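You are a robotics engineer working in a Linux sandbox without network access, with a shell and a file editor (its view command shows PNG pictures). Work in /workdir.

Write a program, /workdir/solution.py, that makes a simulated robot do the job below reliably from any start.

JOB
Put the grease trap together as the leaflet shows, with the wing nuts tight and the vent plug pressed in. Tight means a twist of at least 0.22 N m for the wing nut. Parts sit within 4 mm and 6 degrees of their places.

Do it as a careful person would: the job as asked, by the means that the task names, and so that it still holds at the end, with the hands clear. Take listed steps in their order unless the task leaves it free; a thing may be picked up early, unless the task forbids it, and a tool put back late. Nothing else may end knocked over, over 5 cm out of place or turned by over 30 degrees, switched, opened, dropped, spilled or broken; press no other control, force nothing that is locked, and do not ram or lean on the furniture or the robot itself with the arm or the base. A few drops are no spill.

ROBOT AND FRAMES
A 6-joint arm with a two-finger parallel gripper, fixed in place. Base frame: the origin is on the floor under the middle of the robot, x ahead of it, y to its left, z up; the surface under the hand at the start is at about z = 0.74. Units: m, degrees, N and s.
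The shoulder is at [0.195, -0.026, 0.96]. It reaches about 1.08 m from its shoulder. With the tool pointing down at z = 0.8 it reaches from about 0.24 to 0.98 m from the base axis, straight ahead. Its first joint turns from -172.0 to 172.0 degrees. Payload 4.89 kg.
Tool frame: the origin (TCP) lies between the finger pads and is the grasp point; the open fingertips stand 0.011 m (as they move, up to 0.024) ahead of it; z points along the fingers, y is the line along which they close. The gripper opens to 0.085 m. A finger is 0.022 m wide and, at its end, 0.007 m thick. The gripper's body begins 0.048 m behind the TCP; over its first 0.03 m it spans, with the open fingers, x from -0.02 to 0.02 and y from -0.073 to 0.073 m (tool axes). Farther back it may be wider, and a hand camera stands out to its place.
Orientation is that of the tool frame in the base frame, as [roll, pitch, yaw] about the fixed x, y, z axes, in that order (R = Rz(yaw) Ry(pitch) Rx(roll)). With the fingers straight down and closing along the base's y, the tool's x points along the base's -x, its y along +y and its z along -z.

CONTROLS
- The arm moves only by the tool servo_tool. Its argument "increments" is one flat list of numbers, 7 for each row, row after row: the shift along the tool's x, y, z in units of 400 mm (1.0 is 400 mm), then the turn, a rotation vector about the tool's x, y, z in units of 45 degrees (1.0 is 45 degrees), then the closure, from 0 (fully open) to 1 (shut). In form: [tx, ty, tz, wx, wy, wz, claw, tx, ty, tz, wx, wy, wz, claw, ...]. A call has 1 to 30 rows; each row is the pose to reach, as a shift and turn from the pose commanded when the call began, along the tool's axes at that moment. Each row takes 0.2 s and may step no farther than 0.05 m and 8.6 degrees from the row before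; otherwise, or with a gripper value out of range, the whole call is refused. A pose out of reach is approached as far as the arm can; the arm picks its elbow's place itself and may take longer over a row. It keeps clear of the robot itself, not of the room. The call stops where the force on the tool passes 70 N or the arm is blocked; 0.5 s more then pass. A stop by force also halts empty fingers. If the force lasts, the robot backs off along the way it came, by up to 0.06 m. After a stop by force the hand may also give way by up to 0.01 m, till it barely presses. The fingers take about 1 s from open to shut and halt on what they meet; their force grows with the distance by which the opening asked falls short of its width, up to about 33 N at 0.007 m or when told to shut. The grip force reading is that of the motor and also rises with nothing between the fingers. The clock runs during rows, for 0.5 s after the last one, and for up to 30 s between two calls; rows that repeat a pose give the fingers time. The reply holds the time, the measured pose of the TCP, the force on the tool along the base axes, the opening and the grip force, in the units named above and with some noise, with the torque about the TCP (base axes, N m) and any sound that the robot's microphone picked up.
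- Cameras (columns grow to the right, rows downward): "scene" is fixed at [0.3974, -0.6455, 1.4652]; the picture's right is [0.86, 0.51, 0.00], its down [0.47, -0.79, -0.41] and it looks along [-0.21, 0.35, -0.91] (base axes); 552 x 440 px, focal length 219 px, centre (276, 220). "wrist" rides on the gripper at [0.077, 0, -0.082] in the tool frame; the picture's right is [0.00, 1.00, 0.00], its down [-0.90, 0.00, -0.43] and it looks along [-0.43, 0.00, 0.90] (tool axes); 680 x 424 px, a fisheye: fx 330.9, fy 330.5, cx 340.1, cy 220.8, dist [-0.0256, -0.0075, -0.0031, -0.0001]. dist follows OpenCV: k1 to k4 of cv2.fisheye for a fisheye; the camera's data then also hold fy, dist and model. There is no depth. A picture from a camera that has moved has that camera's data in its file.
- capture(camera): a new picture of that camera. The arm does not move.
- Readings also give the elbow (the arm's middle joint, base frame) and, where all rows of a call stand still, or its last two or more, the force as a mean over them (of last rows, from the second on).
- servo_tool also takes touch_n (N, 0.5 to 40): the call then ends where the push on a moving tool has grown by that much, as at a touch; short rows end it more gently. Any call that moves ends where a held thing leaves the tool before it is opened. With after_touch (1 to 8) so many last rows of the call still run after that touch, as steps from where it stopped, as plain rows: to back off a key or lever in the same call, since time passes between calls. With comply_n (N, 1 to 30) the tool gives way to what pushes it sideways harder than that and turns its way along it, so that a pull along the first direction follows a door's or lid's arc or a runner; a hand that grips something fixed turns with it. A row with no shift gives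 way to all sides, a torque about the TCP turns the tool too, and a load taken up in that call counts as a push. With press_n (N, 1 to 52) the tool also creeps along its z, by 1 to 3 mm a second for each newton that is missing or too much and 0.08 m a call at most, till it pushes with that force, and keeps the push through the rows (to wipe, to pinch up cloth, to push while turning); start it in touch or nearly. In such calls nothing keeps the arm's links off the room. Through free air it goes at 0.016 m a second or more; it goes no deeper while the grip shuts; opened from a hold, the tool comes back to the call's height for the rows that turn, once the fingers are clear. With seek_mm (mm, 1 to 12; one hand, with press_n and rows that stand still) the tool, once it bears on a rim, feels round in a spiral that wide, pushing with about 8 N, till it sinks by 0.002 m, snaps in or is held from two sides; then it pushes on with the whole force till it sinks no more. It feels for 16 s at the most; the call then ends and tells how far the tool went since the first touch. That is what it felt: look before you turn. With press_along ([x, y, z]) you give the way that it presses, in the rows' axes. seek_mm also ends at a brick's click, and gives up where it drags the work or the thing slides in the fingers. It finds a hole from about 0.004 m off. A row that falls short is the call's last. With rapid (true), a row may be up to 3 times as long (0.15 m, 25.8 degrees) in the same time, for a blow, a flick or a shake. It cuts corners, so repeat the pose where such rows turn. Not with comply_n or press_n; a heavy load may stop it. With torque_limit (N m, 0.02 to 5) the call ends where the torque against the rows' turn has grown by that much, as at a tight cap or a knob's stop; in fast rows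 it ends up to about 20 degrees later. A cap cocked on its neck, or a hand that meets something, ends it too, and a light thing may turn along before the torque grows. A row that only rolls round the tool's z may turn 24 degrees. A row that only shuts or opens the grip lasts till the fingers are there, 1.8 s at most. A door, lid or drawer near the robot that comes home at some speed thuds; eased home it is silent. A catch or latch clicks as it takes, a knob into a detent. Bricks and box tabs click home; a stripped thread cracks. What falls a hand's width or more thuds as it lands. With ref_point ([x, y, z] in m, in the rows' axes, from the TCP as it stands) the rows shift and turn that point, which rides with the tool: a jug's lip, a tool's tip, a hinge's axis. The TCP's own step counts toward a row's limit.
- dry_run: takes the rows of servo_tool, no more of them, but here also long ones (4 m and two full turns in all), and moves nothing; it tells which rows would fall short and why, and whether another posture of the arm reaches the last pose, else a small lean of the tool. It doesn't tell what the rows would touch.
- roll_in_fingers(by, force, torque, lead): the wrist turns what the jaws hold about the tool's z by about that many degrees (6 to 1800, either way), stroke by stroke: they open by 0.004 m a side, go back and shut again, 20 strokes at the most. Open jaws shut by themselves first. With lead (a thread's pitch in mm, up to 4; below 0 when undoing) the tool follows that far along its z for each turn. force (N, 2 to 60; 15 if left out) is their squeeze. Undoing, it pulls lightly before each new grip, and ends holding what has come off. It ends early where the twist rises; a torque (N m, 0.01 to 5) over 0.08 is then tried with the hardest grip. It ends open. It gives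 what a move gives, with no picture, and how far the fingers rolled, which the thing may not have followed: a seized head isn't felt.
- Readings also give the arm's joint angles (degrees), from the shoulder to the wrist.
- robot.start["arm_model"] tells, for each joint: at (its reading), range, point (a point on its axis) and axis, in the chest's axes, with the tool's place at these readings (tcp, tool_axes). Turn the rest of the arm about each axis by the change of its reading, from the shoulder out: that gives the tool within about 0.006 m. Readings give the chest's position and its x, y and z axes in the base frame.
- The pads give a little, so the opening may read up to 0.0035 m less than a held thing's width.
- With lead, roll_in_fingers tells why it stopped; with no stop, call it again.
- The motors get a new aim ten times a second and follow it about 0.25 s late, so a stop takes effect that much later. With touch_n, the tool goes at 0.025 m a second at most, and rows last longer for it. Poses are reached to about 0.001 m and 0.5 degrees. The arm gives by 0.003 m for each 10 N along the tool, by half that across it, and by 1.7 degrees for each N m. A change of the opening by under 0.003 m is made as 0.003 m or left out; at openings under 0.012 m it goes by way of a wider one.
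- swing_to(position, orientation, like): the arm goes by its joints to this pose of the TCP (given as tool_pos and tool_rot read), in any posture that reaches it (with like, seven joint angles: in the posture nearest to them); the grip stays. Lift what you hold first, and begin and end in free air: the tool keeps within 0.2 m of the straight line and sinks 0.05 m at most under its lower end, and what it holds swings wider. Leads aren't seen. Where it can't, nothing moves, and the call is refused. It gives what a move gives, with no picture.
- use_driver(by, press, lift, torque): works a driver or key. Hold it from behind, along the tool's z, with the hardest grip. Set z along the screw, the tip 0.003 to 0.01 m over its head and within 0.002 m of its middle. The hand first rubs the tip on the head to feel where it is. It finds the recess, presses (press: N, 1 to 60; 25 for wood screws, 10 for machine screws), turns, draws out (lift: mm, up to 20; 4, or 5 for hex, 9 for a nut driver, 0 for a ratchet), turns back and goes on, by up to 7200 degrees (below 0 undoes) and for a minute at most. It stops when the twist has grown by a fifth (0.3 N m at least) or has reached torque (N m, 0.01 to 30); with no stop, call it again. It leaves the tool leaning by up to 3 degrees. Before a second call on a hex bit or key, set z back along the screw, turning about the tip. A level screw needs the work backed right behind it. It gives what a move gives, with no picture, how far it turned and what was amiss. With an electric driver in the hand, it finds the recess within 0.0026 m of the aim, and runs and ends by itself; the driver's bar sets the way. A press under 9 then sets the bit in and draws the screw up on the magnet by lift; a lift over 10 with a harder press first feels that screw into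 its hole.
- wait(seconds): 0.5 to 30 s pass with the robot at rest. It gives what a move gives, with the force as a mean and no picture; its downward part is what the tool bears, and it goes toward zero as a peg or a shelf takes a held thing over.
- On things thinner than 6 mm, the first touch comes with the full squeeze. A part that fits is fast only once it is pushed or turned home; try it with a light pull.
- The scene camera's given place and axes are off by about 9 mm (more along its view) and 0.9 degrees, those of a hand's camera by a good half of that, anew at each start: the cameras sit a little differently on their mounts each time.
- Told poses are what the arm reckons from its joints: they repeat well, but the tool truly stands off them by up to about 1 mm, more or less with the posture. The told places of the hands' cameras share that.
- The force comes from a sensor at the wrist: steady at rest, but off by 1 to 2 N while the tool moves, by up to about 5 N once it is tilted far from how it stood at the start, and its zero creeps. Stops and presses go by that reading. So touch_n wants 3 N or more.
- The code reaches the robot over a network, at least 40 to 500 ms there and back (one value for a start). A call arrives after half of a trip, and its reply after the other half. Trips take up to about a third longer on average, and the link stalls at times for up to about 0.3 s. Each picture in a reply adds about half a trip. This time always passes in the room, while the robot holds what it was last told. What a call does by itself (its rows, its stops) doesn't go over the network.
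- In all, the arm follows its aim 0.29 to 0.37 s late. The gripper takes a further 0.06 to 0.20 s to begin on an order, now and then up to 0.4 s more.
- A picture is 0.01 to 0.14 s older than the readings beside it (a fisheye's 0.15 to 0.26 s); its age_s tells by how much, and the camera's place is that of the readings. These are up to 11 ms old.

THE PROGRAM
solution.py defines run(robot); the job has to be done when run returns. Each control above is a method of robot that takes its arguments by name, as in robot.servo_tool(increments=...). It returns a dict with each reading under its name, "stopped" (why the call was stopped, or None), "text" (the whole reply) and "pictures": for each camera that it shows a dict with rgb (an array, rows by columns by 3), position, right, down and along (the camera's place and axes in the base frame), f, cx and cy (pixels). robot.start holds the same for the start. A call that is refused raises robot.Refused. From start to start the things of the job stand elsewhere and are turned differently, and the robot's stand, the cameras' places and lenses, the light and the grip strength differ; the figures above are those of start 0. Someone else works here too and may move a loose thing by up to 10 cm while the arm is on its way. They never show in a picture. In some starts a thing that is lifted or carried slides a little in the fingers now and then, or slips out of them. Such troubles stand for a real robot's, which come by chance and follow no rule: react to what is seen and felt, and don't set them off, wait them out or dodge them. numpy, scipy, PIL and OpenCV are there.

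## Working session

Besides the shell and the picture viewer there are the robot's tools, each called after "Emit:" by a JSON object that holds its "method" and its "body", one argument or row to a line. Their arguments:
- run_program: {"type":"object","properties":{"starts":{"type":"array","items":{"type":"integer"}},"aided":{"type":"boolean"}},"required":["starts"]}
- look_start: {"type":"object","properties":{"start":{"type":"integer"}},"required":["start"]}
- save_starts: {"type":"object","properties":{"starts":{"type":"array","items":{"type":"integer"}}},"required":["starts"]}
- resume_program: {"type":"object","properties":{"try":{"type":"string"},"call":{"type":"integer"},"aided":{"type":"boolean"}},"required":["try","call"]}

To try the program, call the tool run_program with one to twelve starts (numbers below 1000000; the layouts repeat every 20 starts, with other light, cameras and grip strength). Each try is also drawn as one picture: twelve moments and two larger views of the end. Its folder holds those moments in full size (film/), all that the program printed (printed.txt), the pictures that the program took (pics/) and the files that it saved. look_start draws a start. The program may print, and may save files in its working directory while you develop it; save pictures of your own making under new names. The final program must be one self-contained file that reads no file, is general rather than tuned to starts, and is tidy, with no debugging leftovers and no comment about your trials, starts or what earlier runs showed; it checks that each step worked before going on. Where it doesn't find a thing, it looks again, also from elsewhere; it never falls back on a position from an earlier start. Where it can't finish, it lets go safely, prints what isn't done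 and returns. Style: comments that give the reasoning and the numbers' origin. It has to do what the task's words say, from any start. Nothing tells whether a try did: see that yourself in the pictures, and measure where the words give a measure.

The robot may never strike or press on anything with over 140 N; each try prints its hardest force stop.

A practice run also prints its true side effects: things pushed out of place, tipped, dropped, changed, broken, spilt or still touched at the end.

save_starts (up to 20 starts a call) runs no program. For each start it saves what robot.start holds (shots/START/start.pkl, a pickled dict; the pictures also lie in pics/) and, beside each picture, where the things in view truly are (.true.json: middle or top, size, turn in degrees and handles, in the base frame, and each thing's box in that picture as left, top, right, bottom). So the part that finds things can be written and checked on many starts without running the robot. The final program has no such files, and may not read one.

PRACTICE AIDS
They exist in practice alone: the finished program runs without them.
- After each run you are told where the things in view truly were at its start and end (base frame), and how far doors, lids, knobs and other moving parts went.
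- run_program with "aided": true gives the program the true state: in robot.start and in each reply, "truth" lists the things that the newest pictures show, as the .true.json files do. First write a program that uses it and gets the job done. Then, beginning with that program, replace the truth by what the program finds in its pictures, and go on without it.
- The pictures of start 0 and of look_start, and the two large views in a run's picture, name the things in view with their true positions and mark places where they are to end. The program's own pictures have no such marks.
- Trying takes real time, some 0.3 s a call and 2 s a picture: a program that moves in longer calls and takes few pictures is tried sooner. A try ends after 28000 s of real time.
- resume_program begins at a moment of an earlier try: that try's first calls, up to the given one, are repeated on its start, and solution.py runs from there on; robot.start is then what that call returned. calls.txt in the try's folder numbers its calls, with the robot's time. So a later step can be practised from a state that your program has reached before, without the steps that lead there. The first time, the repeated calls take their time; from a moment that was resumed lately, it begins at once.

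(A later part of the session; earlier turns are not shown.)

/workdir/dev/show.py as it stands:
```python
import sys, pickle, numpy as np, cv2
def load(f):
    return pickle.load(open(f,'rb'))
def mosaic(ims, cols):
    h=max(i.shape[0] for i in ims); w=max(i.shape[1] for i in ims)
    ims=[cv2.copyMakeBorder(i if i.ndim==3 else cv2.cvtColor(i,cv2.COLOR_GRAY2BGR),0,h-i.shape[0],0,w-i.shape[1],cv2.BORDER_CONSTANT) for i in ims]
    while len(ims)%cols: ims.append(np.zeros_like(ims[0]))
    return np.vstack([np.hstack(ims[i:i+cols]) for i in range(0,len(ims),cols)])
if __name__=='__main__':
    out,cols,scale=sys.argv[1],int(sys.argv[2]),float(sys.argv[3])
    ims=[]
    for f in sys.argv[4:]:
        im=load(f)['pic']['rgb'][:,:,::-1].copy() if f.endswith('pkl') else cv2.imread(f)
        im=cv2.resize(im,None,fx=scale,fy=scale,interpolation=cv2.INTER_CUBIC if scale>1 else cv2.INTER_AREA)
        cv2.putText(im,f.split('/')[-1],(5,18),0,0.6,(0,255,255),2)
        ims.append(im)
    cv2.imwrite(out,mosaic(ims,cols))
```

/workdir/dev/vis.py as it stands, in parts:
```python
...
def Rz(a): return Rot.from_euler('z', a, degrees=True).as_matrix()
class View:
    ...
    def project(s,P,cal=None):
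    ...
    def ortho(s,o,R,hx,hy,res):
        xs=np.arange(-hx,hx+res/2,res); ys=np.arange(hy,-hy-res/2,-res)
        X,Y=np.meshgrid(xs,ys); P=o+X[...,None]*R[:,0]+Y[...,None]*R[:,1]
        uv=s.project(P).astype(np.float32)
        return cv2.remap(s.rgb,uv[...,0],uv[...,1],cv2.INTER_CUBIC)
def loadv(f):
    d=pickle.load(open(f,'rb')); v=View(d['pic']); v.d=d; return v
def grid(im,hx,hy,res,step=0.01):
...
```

Emit:
{"method": "run_program", "body": {
  "starts": [10]
}}

```text
start 10: the program ran to its end; ended at 154 s after 109 calls; force stops 0; side effects: none; picture: runs/004_start10/film.png
truly, at the start (base frame, m): grease trap tank middle [0.557, 0.006, 0.806], turned 9.0 degrees; blue baffle middle [0.668, -0.232, 0.791], turned 8.0 degrees; yellow baffle middle [0.549, -0.247, 0.791], turned 8.0 degrees; green baffle middle [0.608, -0.24, 0.791], turned 8.0 degrees; strainer basket middle [0.461, -0.234, 0.789], turned -82.0 degrees; skimming cup middle [0.475, -0.338, 0.776], turned -82.0 degrees; inlet pipe middle [0.669, -0.352, 0.771], turned -82.0 degrees; outlet pipe middle [0.585, -0.364, 0.786], turned -82.0 degrees; trap lid middle [0.565, 0.389, 0.771], turned -9.0 degrees; wing nut middle [0.485, 0.188, 0.754], turned -160.0 degrees; wing nut middle [0.555, 0.234, 0.754], turned -89.0 degrees; wing nut middle [0.615, 0.236, 0.754], turned -89.0 degrees; wing nut middle [0.675, 0.237, 0.754], turned -89.0 degrees; vent plug middle [0.735, 0.239, 0.758], turned -89.0 degrees; grease trap leaflet middle [0.897, -0.055, 0.873], turned -94.0 degrees; grease trap parts tray middle [0.56, -0.291, 0.752], turned -82.0 degrees
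truly, at the end (base frame, m): grease trap tank middle [0.557, 0.006, 0.806], turned 9.0 degrees; blue baffle middle [0.668, -0.232, 0.791], turned 8.0 degrees; yellow baffle middle [0.549, -0.247, 0.791], turned 8.0 degrees; green baffle middle [0.608, -0.24, 0.791], turned 8.0 degrees; strainer basket middle [0.461, -0.234, 0.789], turned -82.0 degrees; skimming cup middle [0.475, -0.338, 0.776], turned -82.0 degrees; inlet pipe middle [0.669, -0.352, 0.771], turned -82.0 degrees; outlet pipe middle [0.585, -0.364, 0.786], turned -82.0 degrees; trap lid middle [0.565, 0.389, 0.771], turned -9.0 degrees; wing nut middle [0.485, 0.188, 0.754], turned -160.0 degrees; wing nut middle [0.555, 0.234, 0.754], turned -89.0 degrees; wing nut middle [0.615, 0.236, 0.754], turned -89.0 degrees; wing nut middle [0.675, 0.237, 0.754], turned -89.0 degrees; vent plug middle [0.735, 0.239, 0.758], turned -89.0 degrees; grease trap leaflet middle [0.897, -0.055, 0.873], turned -94.0 degrees; grease trap parts tray middle [0.56, -0.291, 0.752], turned -82.0 degrees
 0.8125] None [0.7195, 0.2394, 0.8128] [-179.8, 30.0, -179.7]
5 [0.6353 0.4137 0.8   ] None [0.6355, 0.4139, 0.7999] [179.9, -24.8, -99.1]
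6 [0.5599 0.357  0.8339] None [0.5592, 0.3566, 0.8336] [179.8, 29.8, -99.1]
7 [0.6562 0.3562 0.8232] None [0.657, 0.3567, 0.8235] [-180.0, 30.1, -98.8]
0 [0.5602, 0.0007, 0.9997] [179.9, 0.2, -179.9] [0.1, 0.8, 0.3] 122.2
0 [0.5602, 0.0007, 0.9997] [179.9, 0.2, -179.9] [0.0, 0.9, 0.3] 123.5
0.0005 [0.5602, 0.0007, 0.9998] [179.9, 0.2, -179.9] [0.4, 0.8, 0.2] 124.8
0.0005 [0.5594, -0.0003, 0.9997] [179.9, 0.2, -179.9] [0.2, 0.8, 0.0] 126.1
0.0005 [0.5593, -0.0003, 0.9997] [179.9, 0.2, -179.9] [0.4, 0.8, 0.0] 127.4
0.0005 [0.5583, -0.0002, 0.9999] [179.9, 0.2, -179.9] [0.3, 0.4, 0.0] 128.7
-0.0005 [0.5592, -0.0001, 0.9998] [179.9, 0.2, -179.9] [0.2, 0.7, 0.2] 130.0
-0.0005 [0.5592, -0.0001, 0.9998] [179.9, 0.2, -179.9] [-0.1, 0.5, 0.3] 131.3
-0.0005 [0.5602, -0.0002, 0.9998] [179.9, 0.2, -179.9] [0.1, 0.6, 0.0] 132.6
-0.0005 [0.5602, -0.0003, 0.9998] [179.9, 0.2, -179.9] [0.3, 0.0, -0.1] 133.9
0.002 [0.5585, -0.0003, 0.9999] [179.9, 0.2, -179.9] [0.3, 0.2, 0.0] 135.2
-0.002 [0.5602, -0.0003, 0.9995] [179.9, 0.2, -179.9] [0.3, 0.3, 0.2] 136.5
0.02 [0.541, 0.0003, 1.0001] [179.9, 0.2, -179.9] [0.6, 0.0, -0.6] 137.7
-0.02 [0.5604, -0.0, 0.9999] [179.9, 0.2, -179.9] [0.2, 0.3, -0.5] 139.0
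0.02 [0.5411, 0.0006, 0.9997] [179.9, 0.2, -179.9] [0.8, 0.2, -0.2] 140.3
-0.02 [0.5608, 0.0002, 0.9997] [179.9, 0.2, -179.9] [-0.2, 0.4, -0.2] 141.7
0.2 0.0683 0.1 143.3
0.4 0.0513 0.1 145.4
0.6 0.0343 0.0 147.5
0.8 0.0173 0.0 149.6
0.9 0.0084 0.0 151.8
1.0 0.0 22.3 153.6
clock: 153.6
tool_pos: [0.5607, 0.0002, 0.9997]
tool_rot: [179.9, 0.2, -179.9]
ft_force: [-0.5, 0.5, -0.4]
mean force: [-0.44, 0.29, -0.26]
moment: [-0.09, -0.06, 0.0]
gripper_width: 0.0
gripper_force: 22.3
joint angles: [-15.6, 2.2, 0.0, 109.2, 111.6, 89.9, -15.7]
elbow: [0.0779, 0.0021, 1.3851]
joints allow a turn about the tool's z of: [190.0, -160.0]
chest position: [0.0001, 0.0001, 0.9599]
chest axes: [[1.0, 0.0, 0.0], [0.0, 1.0, 0.0], [0.0, 0.0, 1.0]]
hardest press of base, trunk or arm so far: 70 N
stops so far: 5
{'stopped': None, 'text': "would fall short: row 2 (row 2: the arm would meet the robot's body; short by 0.268 m and 78.0 degrees; no clear posture reaches the last pose from here)", 'would fall short': "row 2 (row 2: the arm would meet the robot's body; short by 0.268 m and 78.0 degrees; no clear posture reaches the last pose from here)", 'pictures': {}}
```

```bash
cd /workdir; R=runs/004_start10; head -24 $R/printed.txt | cut -c1-250; grep -n -i -v "servo_tool$\|capture$" $R/calls.txt | head
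```

```text
0 [0.443  0.0223 0.9   ] None [0.4427, 0.0227, 0.9005] [-179.7, -24.9, -80.9]
1 [0.5122 0.0332 0.9   ] None [0.5124, 0.0332, 0.8988] [179.6, -25.3, -81.1]
2 [0.5912 0.0458 0.9   ] None [0.5915, 0.0452, 0.9004] [-179.7, -24.9, -80.9]
3 [0.6603 0.0567 0.9   ] None [0.6604, 0.0567, 0.9] [179.8, -24.8, -81.2]
4 [0.6499 0.059  0.9043] None [0.6499, 0.0597, 0.9049] [179.9, 4.9, -81.0]
5 [0.5511 0.0433 0.9043] None [0.5511, 0.0427, 0.904] [179.9, 4.9, -81.0]
6 [0.4523 0.0277 0.9043] None [0.4524, 0.0274, 0.9042] [179.9, 4.9, -81.0]
7 [ 0.4706 -0.0077  0.9034] None [0.4709, -0.0076, 0.9041] [-179.9, 0.3, -171.0]
8 [0.5693 0.008  0.9034] None [0.5689, 0.0082, 0.9027] [-179.9, 0.0, -171.0]
9 [0.6879 0.0267 0.9034] None [0.6882, 0.0275, 0.903] [-179.9, 0.0, -171.0]
10 [ 0.4819 -0.0059  0.9   ] None [0.4811, -0.0061, 0.8996] [179.7, -39.9, -170.7]
11 [ 0.4537 -0.0447  0.9   ] None [0.4532, -0.0447, 0.9002] [-179.8, -24.9, 99.1]
12 [ 0.5623 -0.0275  0.9   ] None [0.5628, -0.0276, 0.9003] [179.8, -25.2, 98.8]
13 [ 0.671  -0.0103  0.9   ] None [0.6712, -0.0106, 0.8993] [179.9, -24.7, 99.2]
14 [ 0.6617 -0.0157  0.9043] None [0.6613, -0.0158, 0.9042] [179.9, 5.5, 98.7]
15 [ 0.4641 -0.047   0.9043] None [0.4646, -0.0472, 0.9046] [180.0, 4.8, 98.8]
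0 [ 0.5956 -0.4393  0.86  ] stopped in row 3: the arm was blocked (forearm on something outside); the commanded pose is now the measured one [0.5956, -0.3948, 0.9661] [177.2, 43.0, -90.5]
1 [ 0.4856 -0.4133  0.86  ] stopped in row 3: the arm was blocked (forearm on something outside); the commanded pose is now the measured one [0.4858, -0.4005, 0.9811] [-179.9, 45.1, -82.0]
2 [ 0.6796 -0.4273  0.86  ] stopped in row 3: the arm was blocked; the commanded pose is now the measured one [0.5598, -0.389, 0.9718] [180.0, 44.9, -81.9]
3 [0.5391 0.234  0.8075] None [0.5389, 0.2338, 0.8074] [179.8, 30.2, -179.7]
4 [0.7191 0.239  0.8125] None [0.7195, 0.2394, 0.8128] [-179.8, 30.0, -179.7]
5 [0.6353 0.4137 0.8   ] None [0.6355, 0.4139, 0.7999] [179.9, -24.8, -99.1]
6 [0.5599 0.357  0.8339] None [0.5592, 0.3566, 0.8336] [179.8, 29.8, -99.1]
7 [0.6562 0.3562 0.8232] None [0.657, 0.3567, 0.8235] [-180.0, 30.1, -98.8]
109:109 154.3 s dry_run
```

View /workdir/runs/004_start10/film.png

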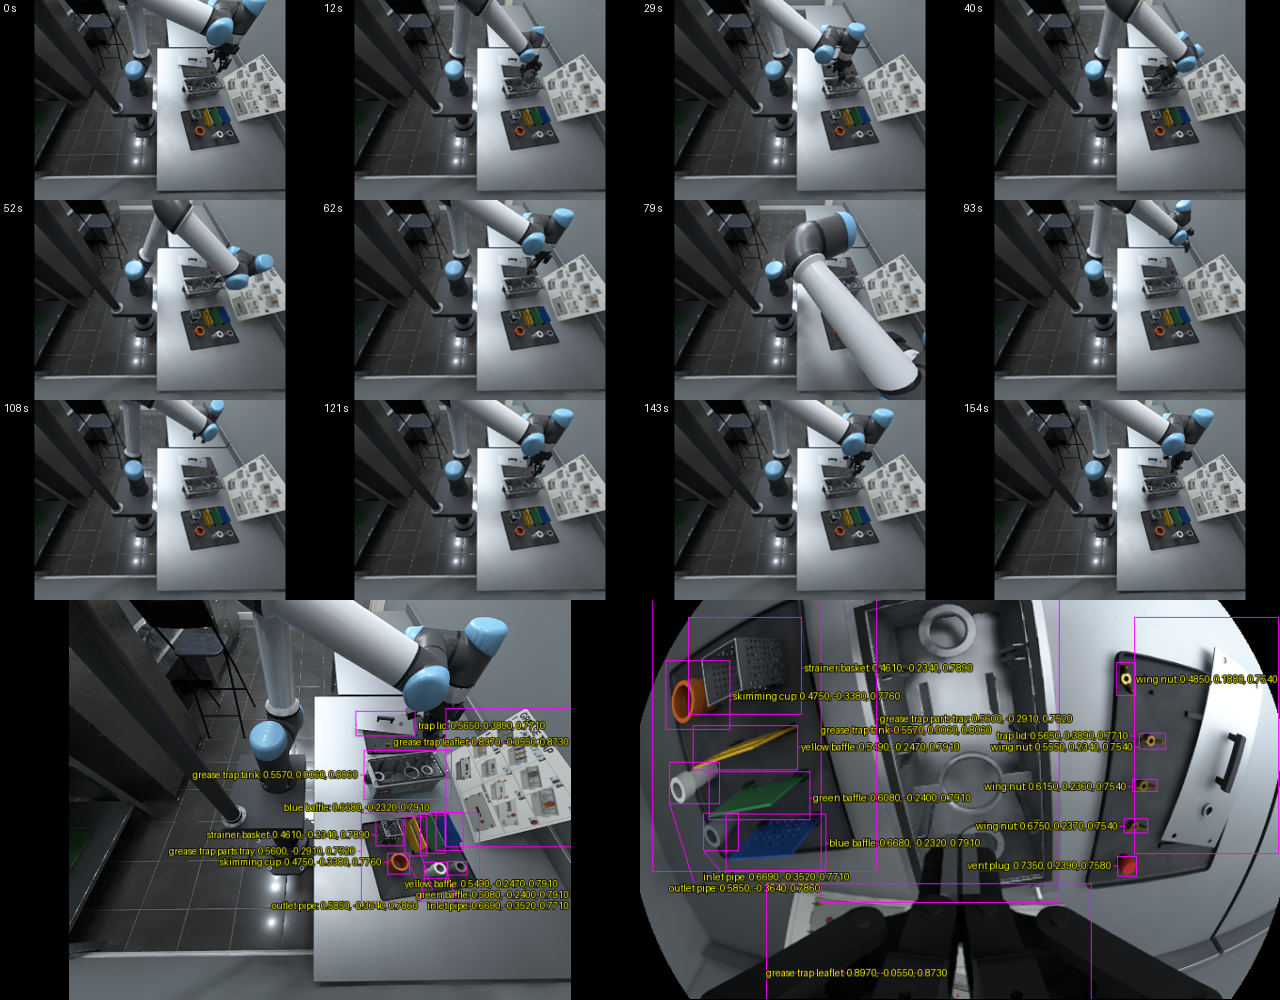

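```bash
cd /workdir; ls runs/004_start10/film; cat > dev/t1.py <<'EOF'
from vis import *
import json
ims=[]
for s in [10,0,14,6,13,17]:
    d=pickle.load(open(f'../shots/{s}/start.pkl','rb')); v=View(d['pictures']['scene'])
    im=grid(v.ortho(np.array([0.5,0,0.74]),np.eye(3),0.9,1.3,0.0035),0.9,1.3,0.0035,0.2)
    cv2.putText(im,str(s),(50,50),0,1,(0,255,0),2); ims.append(im)
cv2.imwrite('../v/a.png',mosaic(ims,3))
EOF
cd dev; python3 t1.py
```

```text
00_0s.png
01_12s.png
02_29s.png
03_40s.png
04_52s.png
05_62s.png
06_79s.png
07_93s.png
08_108s.png
09_121s.png
10_143s.png
11_154s.png
```

View /workdir/v/a.png

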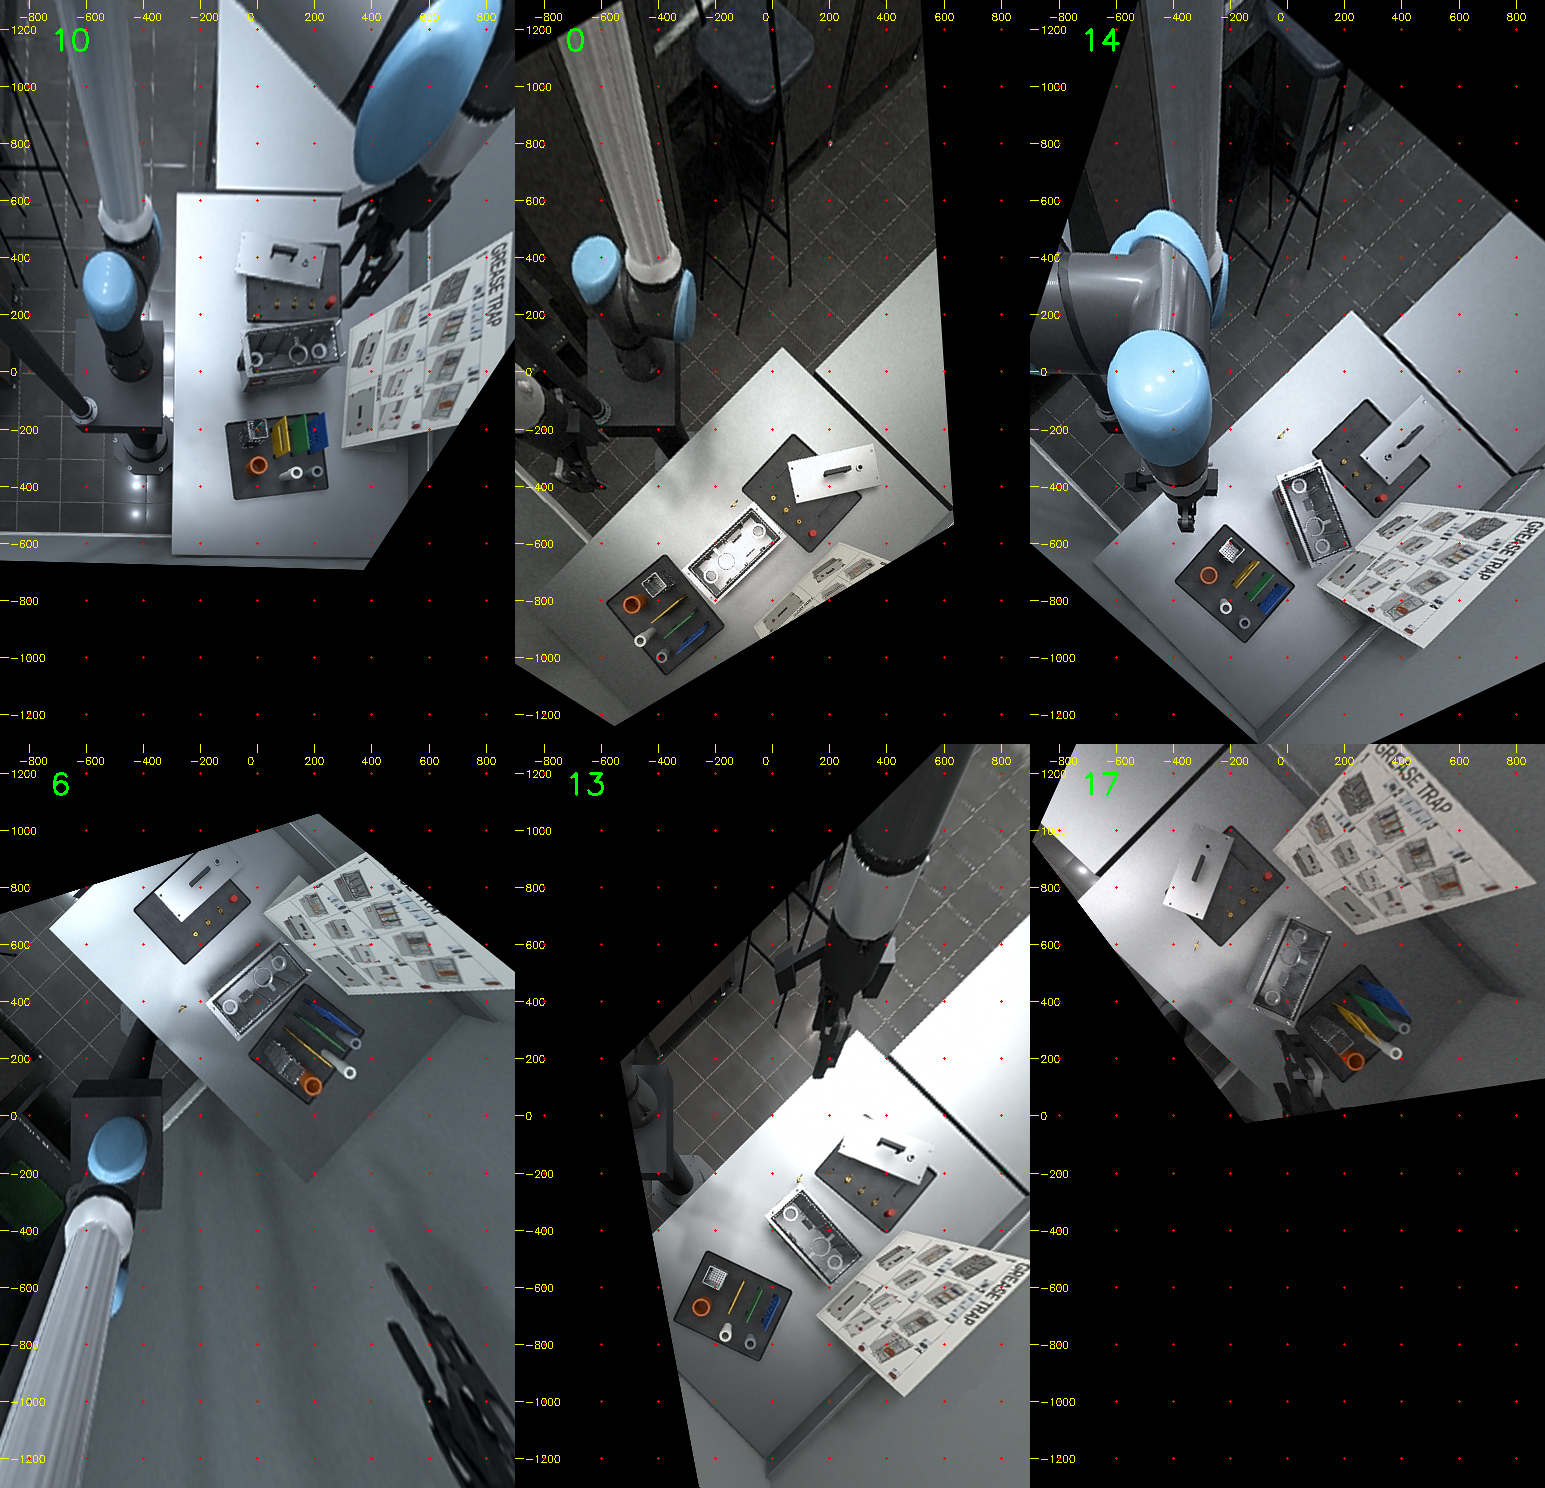

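```bash
cd /workdir; R=runs/004_start10; python3 dev/show.py v/a.png 2 1.4 $R/tk0.pkl $R/tk2.pkl $R/tk4.pkl $R/tk8.pkl;  python3 dev/show.py v/b.png 2 1.4 $R/sd3.pkl $R/sd4.pkl $R/sd5.pkl $R/sd7.pkl
```

```text
(no output)
```

View /workdir/v/a.png

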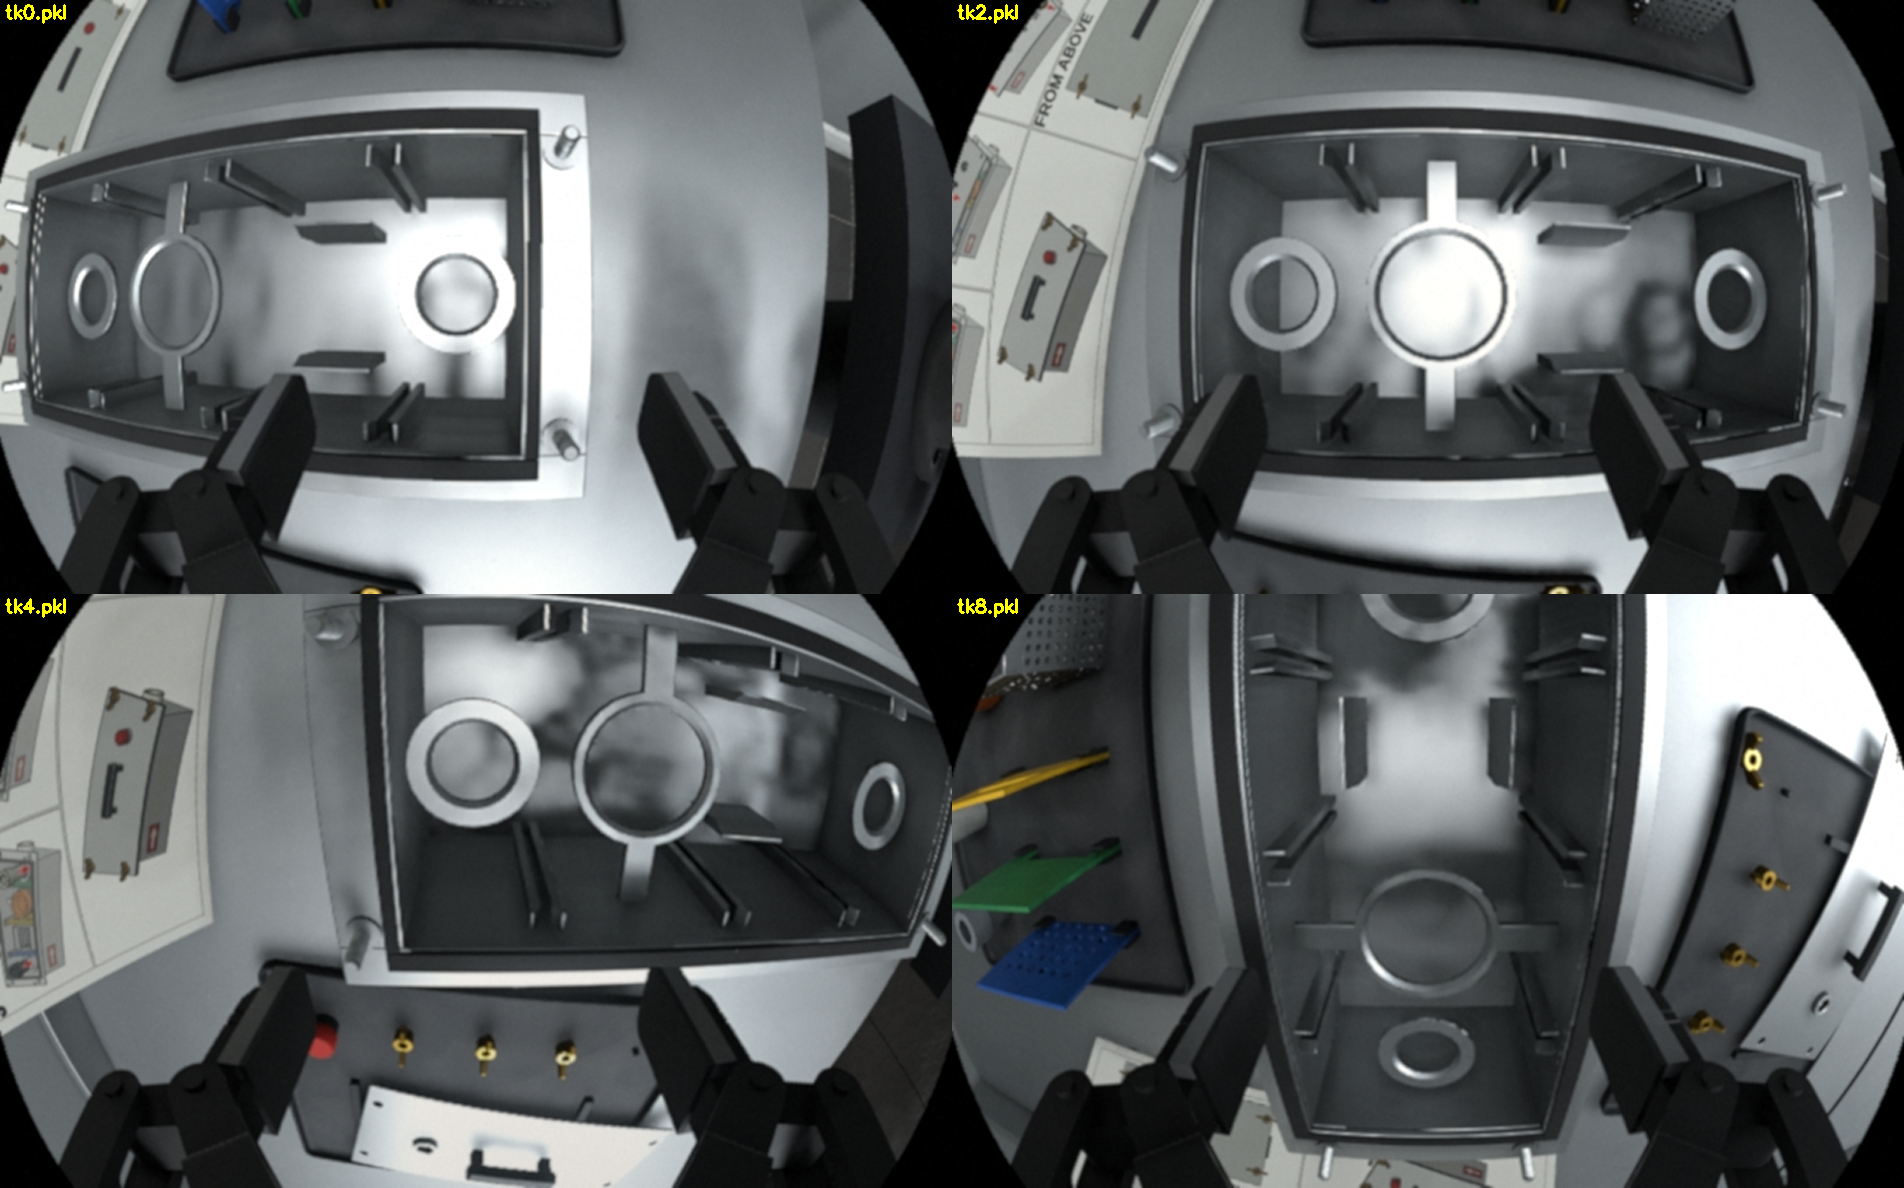

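View /workdir/v/b.png

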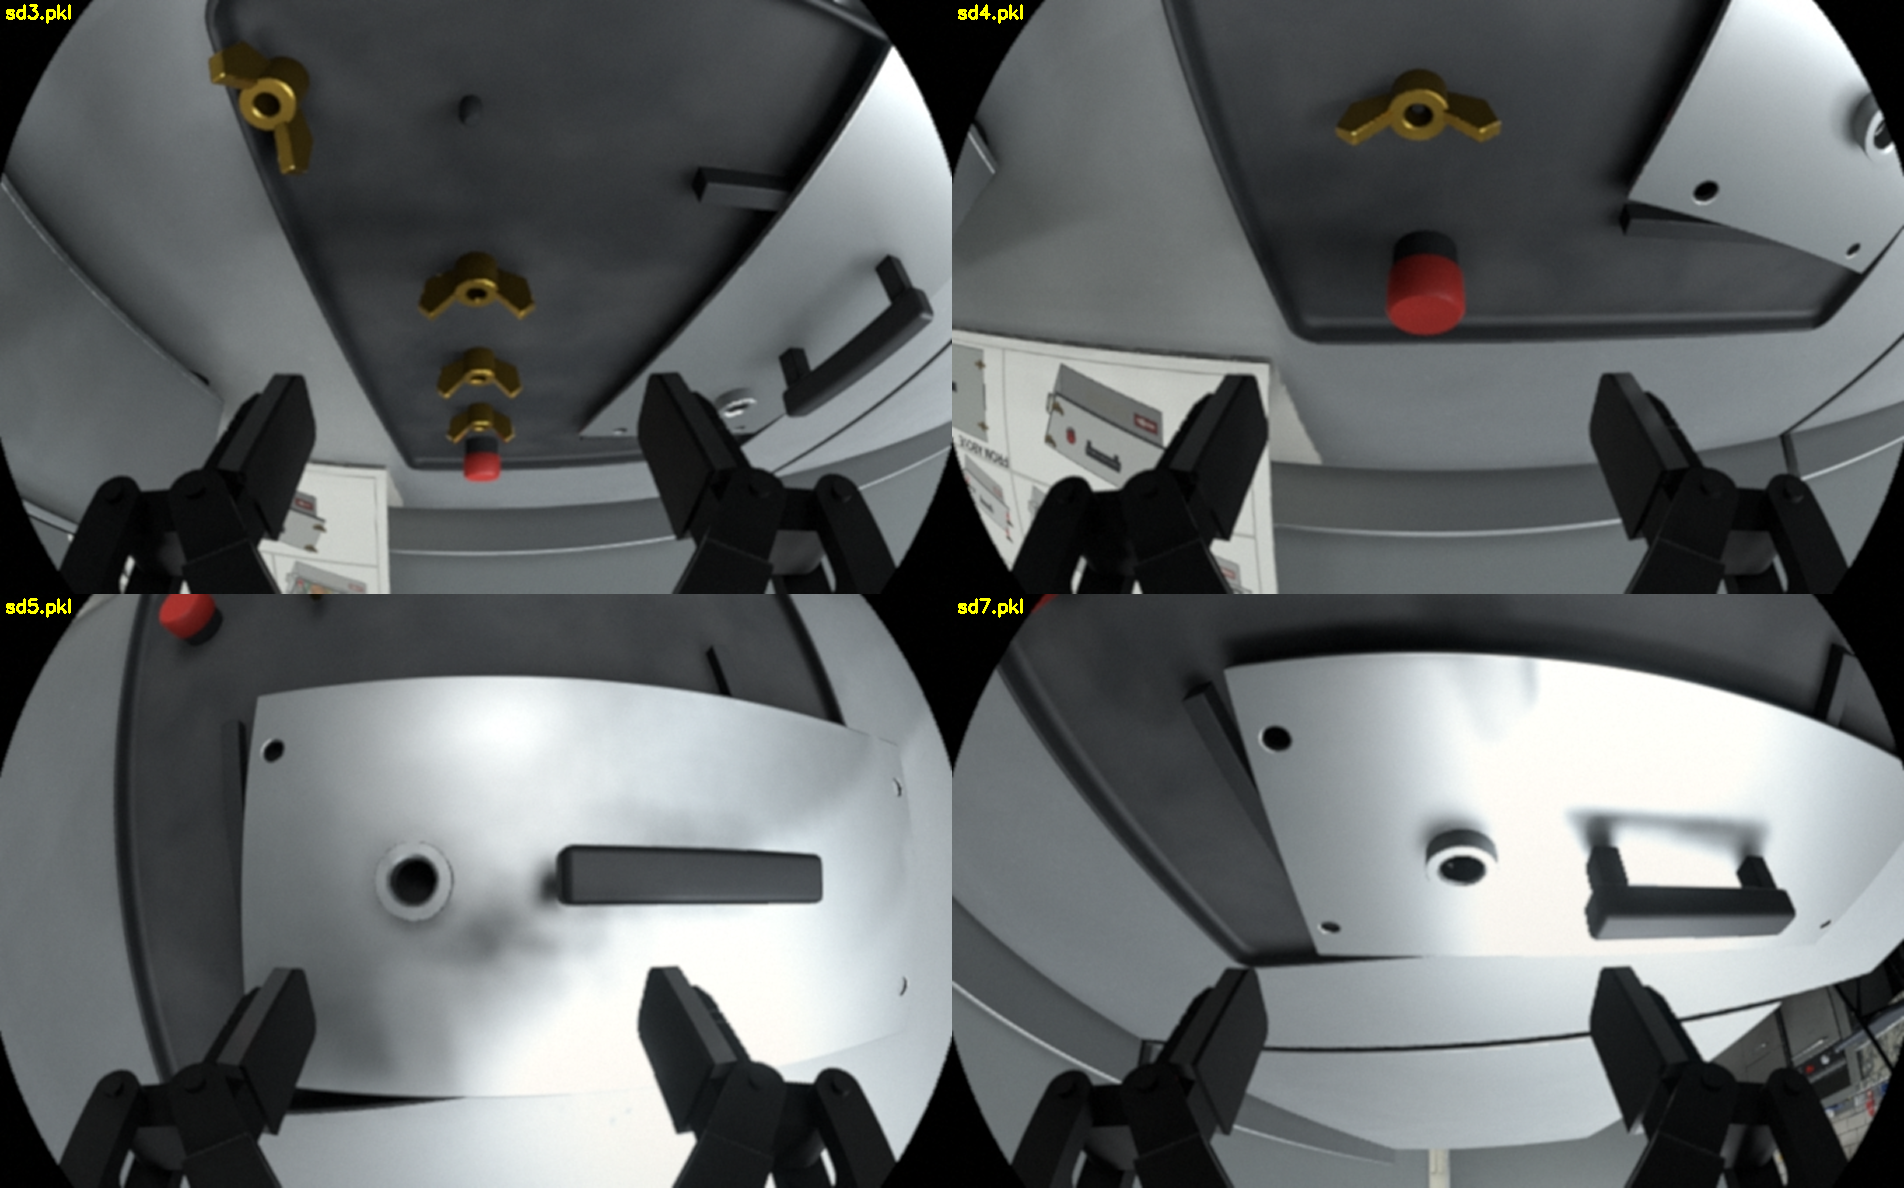

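```bash
cd /workdir/dev; cat > t2.py <<'EOF'
from vis import *
ims=[]
for f in ['003_start10/tank0','003_start10/tank5']:
    v=loadv(f'../runs/{f}.pkl')
    ims.append(grid(v.ortho(np.array([0.557,0.006,0.852]),Rz(9),0.16,0.085,0.00025),0.16,0.085,0.00025))
cv2.imwrite('../v/a.png',mosaic(ims,1))
EOF
python3 t2.py
```

```text
(no output)
```

View /workdir/v/a.png

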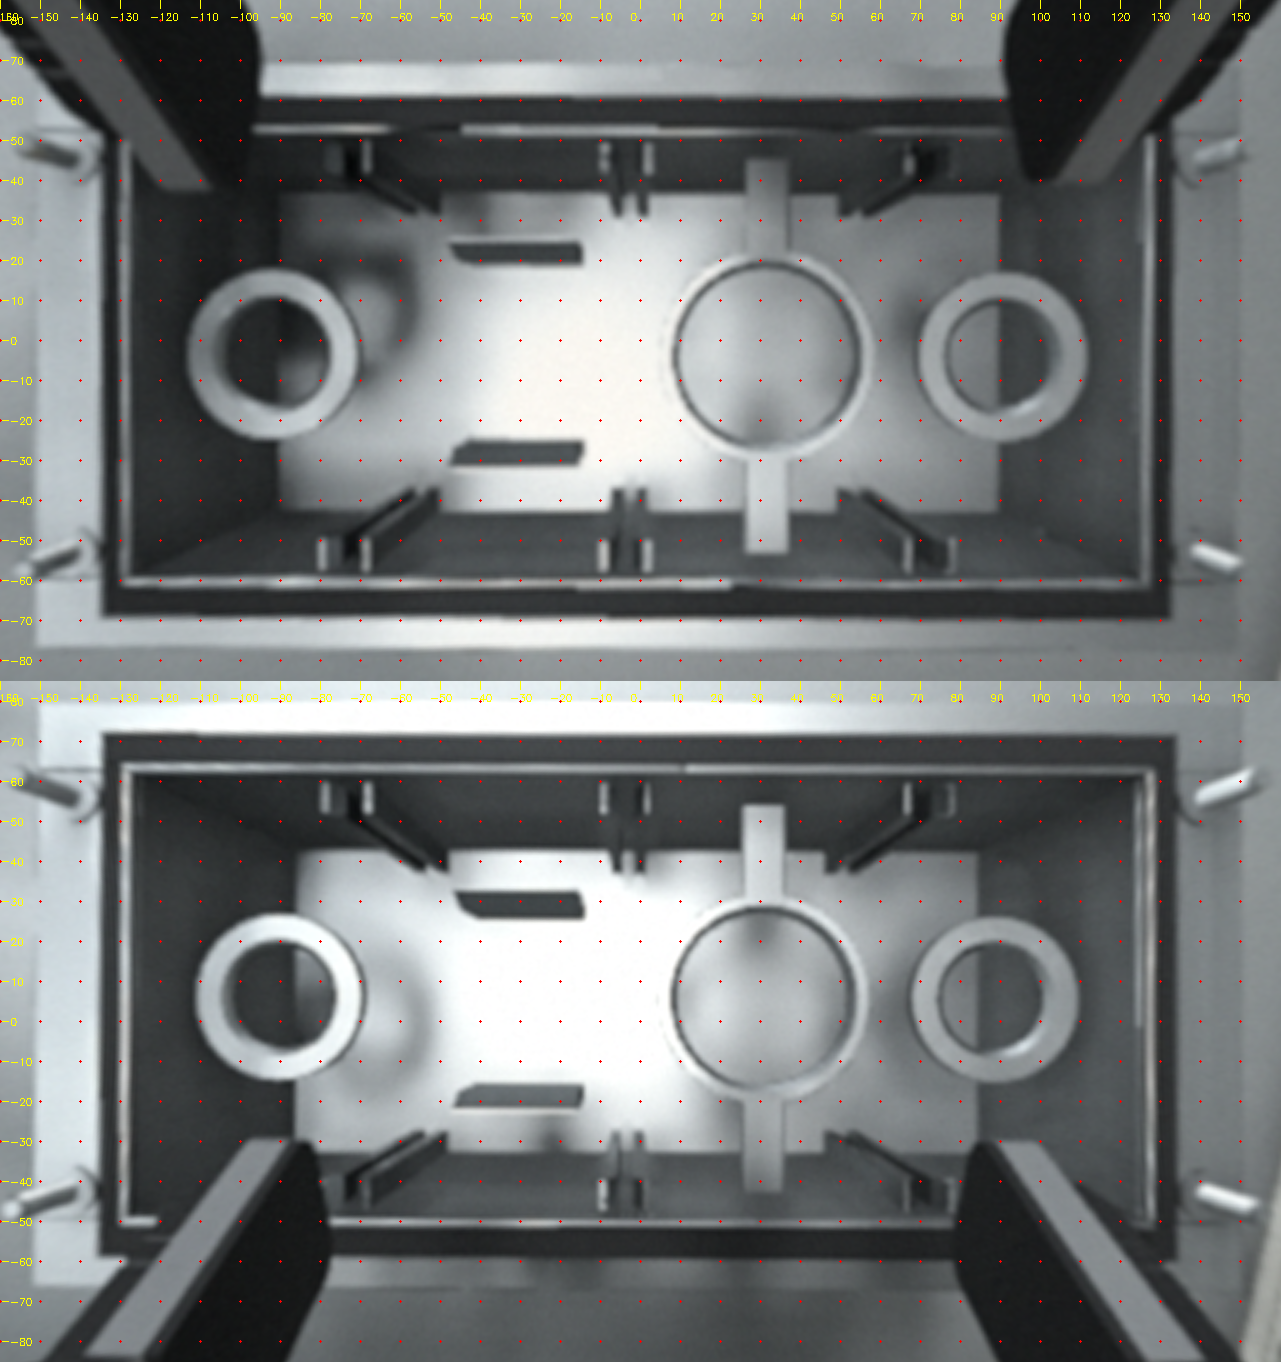

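```bash
cd /workdir/dev; cat >> vis.py <<'EOF'

def finger_mask(w=0.085):
    m=np.zeros((424,680),np.uint8)
    L=np.array([(190,258),(224,258),(234,310),(208,392),(215,424),(30,424),(70,335),(135,325),(150,300)])
    cv2.fillPoly(m,[L],1); Rr=L.copy(); Rr[:,0]=680-Rr[:,0]; cv2.fillPoly(m,[Rr],1)
    Y,X=np.mgrid[:424,:680]; m[np.hypot(X-340,Y-221)>325]=1
    m[:3]=1;m[-3:]=1
    return cv2.dilate(m,np.ones((7,7),np.uint8))>0
FM=finger_mask()
def seg(a,b,step=0.004,trim=0.002):
    a=np.array(a,float);b=np.array(b,float);L=np.linalg.norm(b-a);t=(b-a)/L
    n=step if isinstance(step,int) else max(2,int(L/step))
    s=np.linspace(trim,L-trim,n); return a+s[:,None]*t, np.tile(t,(n,1))
def cat(*l): return np.vstack([x[0] for x in l]),np.vstack([x[1] for x in l])
def rect(hx,hy,z,nx=50,ny=26,cx=0,cy=0,trim=0.003):
    c=[(cx+hx,cy-hy,z),(cx+hx,cy+hy,z),(cx-hx,cy+hy,z),(cx-hx,cy-hy,z)]
    return cat(*[seg(c[i],c[(i+1)%4],ny if i%2==0 else nx,trim) for i in range(4)])
def circ(cx,cy,r,z,n=36):
    a=np.arange(n)*2*np.pi/n
    return np.stack([cx+r*np.cos(a),cy+r*np.sin(a),np.full(n,z)],1),np.stack([-np.sin(a),np.cos(a),0*a],1)
def find_edges(v,P,T,pol,rng,cal=None,img=None,minc=3,mask=FM):
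    """normal n points to the outside of a counter-clockwise outline seen from above; pol=+1: brighter outside"""
    img=v.g if img is None else img
    uv=v.project(P,cal); t=v.project(P+T*1e-4,cal)-uv; t/=np.linalg.norm(t,axis=1)[:,None]+1e-12
    n=np.stack([-t[:,1],t[:,0]],1)
    s=np.arange(-rng-1,rng+1.01,0.5)
    pr=0
    for a in(-1,0,1):
        q=uv[:,None]+s[None,:,None]*n[:,None]+a*t[:,None]
        pr=pr+map_coordinates(img,[q[...,1],q[...,0]],order=1,mode='nearest')/3
    g=pr[:,2:]-pr[:,:-2]; s=s[1:-1]
    pol=np.broadcast_to(pol,len(P))
    g=np.where(pol[:,None]==0,np.abs(g),g*pol[:,None])
    k=np.argmax(g[:,1:-1]*(1-0.3*(s[1:-1]/(rng+1))**2),1)+1; i=np.arange(len(P))
    a,b,c=g[i,k-1],g[i,k],g[i,k+1]
    off=s[k]+0.25*(a-c)/np.minimum(a-2*b+c,-1e-6)
    q=uv+off[:,None]*n
    ui=np.clip(np.round(q).astype(int),0,[679,423])
    ok=(b>minc)&(b>=a)&(b>=c)&~mask[ui[:,1],ui[:,0]]&(np.abs(q-ui).max(1)<1)
    return q,n,ok,b
def draw(v,P,cal=None,sc=2,col=(0,0,255),im=None):
    if im is None: im=cv2.resize(v.rgb[:,:,::-1],None,fx=sc,fy=sc,interpolation=cv2.INTER_CUBIC)
    for u in v.project(P,cal):
        cv2.circle(im,(int(round(((u[0]+.5)*sc-.5)*16)),int(round(((u[1]+.5)*sc-.5)*16))),12,col,-1,cv2.LINE_AA,4)
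    return im
EOF
cat > t3.py <<'EOF'
from vis import *
V=[loadv(f'../runs/003_start10/tank{k}.pkl') for k in range(6)]+[loadv(f'../runs/004_start10/tk{k}.pkl') for k in range(16)]+[loadv('../runs/003_start10/part4.pkl')]
G=dict(x=0.557,y=0.006,yaw=9.,ghx=0.133,ghy=0.0645,gz=0.851,ax=-0.103,ar=0.023,az=0.823,bx=0.103,br=0.023,bz=0.82,cx=0.037,cr=0.030,cz=0.812,fhx=0.148,fhy=0.072,fz=0.85,bhx=0.125,bhy=0.055,bz0=0.742,
  c0=0.0,c1=0.0,c2=0,c3=0,c4=0,c5=0,c6=0,c7=0,c8=0)
def model(g,which):
    L={'g':(rect(g['ghx'],g['ghy'],g['gz']),1),'a':(circ(g['ax'],0,g['ar'],g['az']),-1),'b':(circ(g['bx'],0,g['br'],g['bz']),-1),'c':(circ(g['cx'],0,g['cr'],g['cz']),-1),'f':(rect(g['fhx'],g['fhy'],g['fz']),0),'o':(rect(g['bhx'],g['bhy'],g['bz0']),-1)}
    P,T=cat(*[L[k][0] for k in which]); pol=np.concatenate([np.full(len(L[k][0][0]),L[k][1]) for k in which]); lab=np.concatenate([np.full(len(L[k][0][0]),k) for k in which])
    R=Rz(g['yaw']); return P@R.T+[g['x'],g['y'],0],T@R.T,pol,lab
def cal(g): return np.array([g['c%d'%i] for i in range(9)])
def fit(G,free,which,rngs):
    for rng in rngs:
        P,T,pol,lab=model(G,which); E=[find_edges(v,P,T,pol,rng,cal(G)) for v in V]
        def res(x):
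            g=dict(G); g.update(zip(free,x)); P=model(g,which)[0]
            return np.concatenate([((v.project(P[e[2]],cal(g))-e[0][e[2]])*e[1][e[2]]).sum(1) for v,e in zip(V,E)])
        r=least_squares(res,[G[k] for k in free],loss='cauchy',f_scale=max(0.4,rng/5),x_scale='jac',max_nfev=15)
        G.update(zip(free,r.x))
    print(which,len(r.fun),'med',np.median(np.abs(r.fun)),{k:round(float(G[k]),5) for k in free})
    i=0;o=[]
    for e in E:
        n=e[2].sum(); o.append(round(float(np.median(np.abs(r.fun[i:i+n]))),2)); i+=n
    print(o)
C=['c%d'%i for i in range(6)]
G['c1']=0.004
if __name__=='__main__':
    fit(G,['x','y','yaw']+C,'g',[16,12,8,5])
    fit(G,['x','y','yaw','ghx','ghy','gz']+C,'g',[5,3,2,2])
    fit(G,['ax','ar','az','bx','br','bz','cx','cr','cz','fhx','fhy','fz','bhx','bhy','bz0'],'abcfo',[6,4,3,2,2])
    A=[k for k in G if k not in('c6','c7','c8')]
    fit(G,A,'gabcfo',[2,2])
    pickle.dump(G,open('G10.pkl','wb'))
    G2=dict(G); fit(G2,list(G),'gabcfo',[2,2])
    P=model(G,'gabcfo')[0]
    cv2.imwrite('../v/a.png',mosaic([draw(V[k],P,cal(G),1.4) for k in (0,8,10,14)],2))
EOF
time python3 t3.py
```

```text
g 2259 med 0.548644206502355 {'x': 0.5572, 'y': 0.00681, 'yaw': 8.6472, 'c0': 0.00019, 'c1': 0.00562, 'c2': 0.00494, 'c3': 0.0033, 'c4': -0.00183, 'c5': 0.00287}
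[0.47, 1.12, 0.48, 0.58, 0.84, 0.65, 0.57, 0.23, 0.76, 0.42, 0.69, 0.74, 1.03, 0.53, 0.26, 0.53, 0.21, 0.55, 0.79, 0.33, 0.81, 0.47, 0.43]
g 2306 med 0.16264769277272928 {'x': 0.55614, 'y': 0.00667, 'yaw': 8.63125, 'ghx': 0.13073, 'ghy': 0.06372, 'gz': 0.85301, 'c0': 0.00017, 'c1': 0.00623, 'c2': 0.00493, 'c3': 0.00536, 'c4': -0.00159, 'c5': 0.00334}
[0.17, 0.21, 0.17, 0.16, 0.18, 0.23, 0.14, 0.39, 0.12, 0.15, 0.07, 0.21, 0.19, 0.19, 0.09, 0.18, 0.46, 0.18, 0.17, 0.13, 0.12, 0.12, 0.13]
abcfo 5466 med 0.3332232905818945 {'ax': -0.10171, 'ar': 0.02333, 'az': 0.81908, 'bx': 0.10152, 'br': 0.02332, 'bz': 0.81915, 'cx': 0.03586, 'cr': 0.02964, 'cz': 0.81943, 'fhx': 0.14753, 'fhy': 0.0716, 'fz': 0.85152, 'bhx': 0.12524, 'bhy': 0.05532, 'bz0': 0.74927}
[0.28, 0.45, 0.28, 0.3, 0.37, 0.49, 0.32, 0.32, 0.3, 0.31, 0.39, 0.29, 0.35, 0.32, 0.31, 0.33, 0.42, 0.33, 0.37, 0.38, 0.33, 0.33, 0.25]
gabcfo 7829 med 0.2661316721268317 {'x': 0.55617, 'y': 0.00675, 'yaw': 8.62772, 'ghx': 0.13078, 'ghy': 0.06378, 'gz': 0.85313, 'ax': -0.10182, 'ar': 0.02334, 'az': 0.81928, 'bx': 0.10148, 'br': 0.0233, 'bz': 0.81942, 'cx': 0.0358, 'cr': 0.02964, 'cz': 0.81959, 'fhx': 0.14764, 'fhy': 0.07166, 'fz': 0.8516, 'bhx': 0.12527, 'bhy': 0.05534, 'bz0': 0.74945, 'c0': 0.0002, 'c1': 0.00626, 'c2': 0.00464, 'c3': 0.00525, 'c4': -0.00162, 'c5': 0.00336}
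[0.22, 0.34, 0.22, 0.22, 0.25, 0.35, 0.24, 0.31, 0.24, 0.22, 0.22, 0.36, 0.24, 0.28, 0.18, 0.29, 0.36, 0.34, 0.3, 0.23, 0.24, 0.23, 0.22]
gabcfo 7803 med 0.26163677387892137 {'x': 0.55619, 'y': 0.00676, 'yaw': 8.62932, 'ghx': 0.1308, 'ghy': 0.0638, 'gz': 0.85312, 'ax': -0.10182, 'ar': 0.02335, 'az': 0.81928, 'bx': 0.10147, 'br': 0.02331, 'bz': 0.81941, 'cx': 0.03579, 'cr': 0.02964, 'cz': 0.81965, 'fhx': 0.14766, 'fhy': 0.07168, 'fz': 0.85158, 'bhx': 0.12529, 'bhy': 0.05536, 'bz0': 0.74935, 'c0': 0.00024, 'c1': 0.00633, 'c2': 0.00447, 'c3': 0.00373, 'c4': 0.00444, 'c5': 0.00346, 'c6': 0.00059, 'c7': 1.98919, 'c8': 0.55572}
[0.21, 0.32, 0.21, 0.23, 0.27, 0.35, 0.23, 0.3, 0.22, 0.21, 0.23, 0.33, 0.21, 0.31, 0.22, 0.29, 0.36, 0.33, 0.3, 0.26, 0.21, 0.23, 0.21]
real	0m4.573s
user	0m8.164s
sys	0m0.163s
```

```bash
cd /workdir/dev; cat > t4.py <<'EOF'
from t3 import *
G=pickle.load(open('G10.pkl','rb'))
for v in V: v.cal=cal(G)
R=Rz(G['yaw']); O=np.array([G['x'],G['y'],0])
def gam(im,g=0.6): return (255*(im/255.)**g).astype(np.uint8)
Q=R@np.array([[1,0,0],[0,0,1],[0,-1,0]]).T
ims=[]
for k,y in [(10,0.047),(11,0.047),(12,0.047),(20,-0.047)]:
    im=V[k].ortho(O+R@[0,y,0.80],Q,0.16,0.075,0.00035)
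    ims.append(grid(gam(im),0.16,0.075,0.00035))
for k,z in [(7,0.843),(8,0.843)]:
    im=V[k].ortho(O+R@[0,0,z],R,0.16,0.075,0.00035)
    ims.append(grid(gam(im),0.16,0.075,0.00035))
cv2.imwrite('../v/a.png',mosaic(ims,2))
EOF
python3 t4.py
```

```text
(no output)
```

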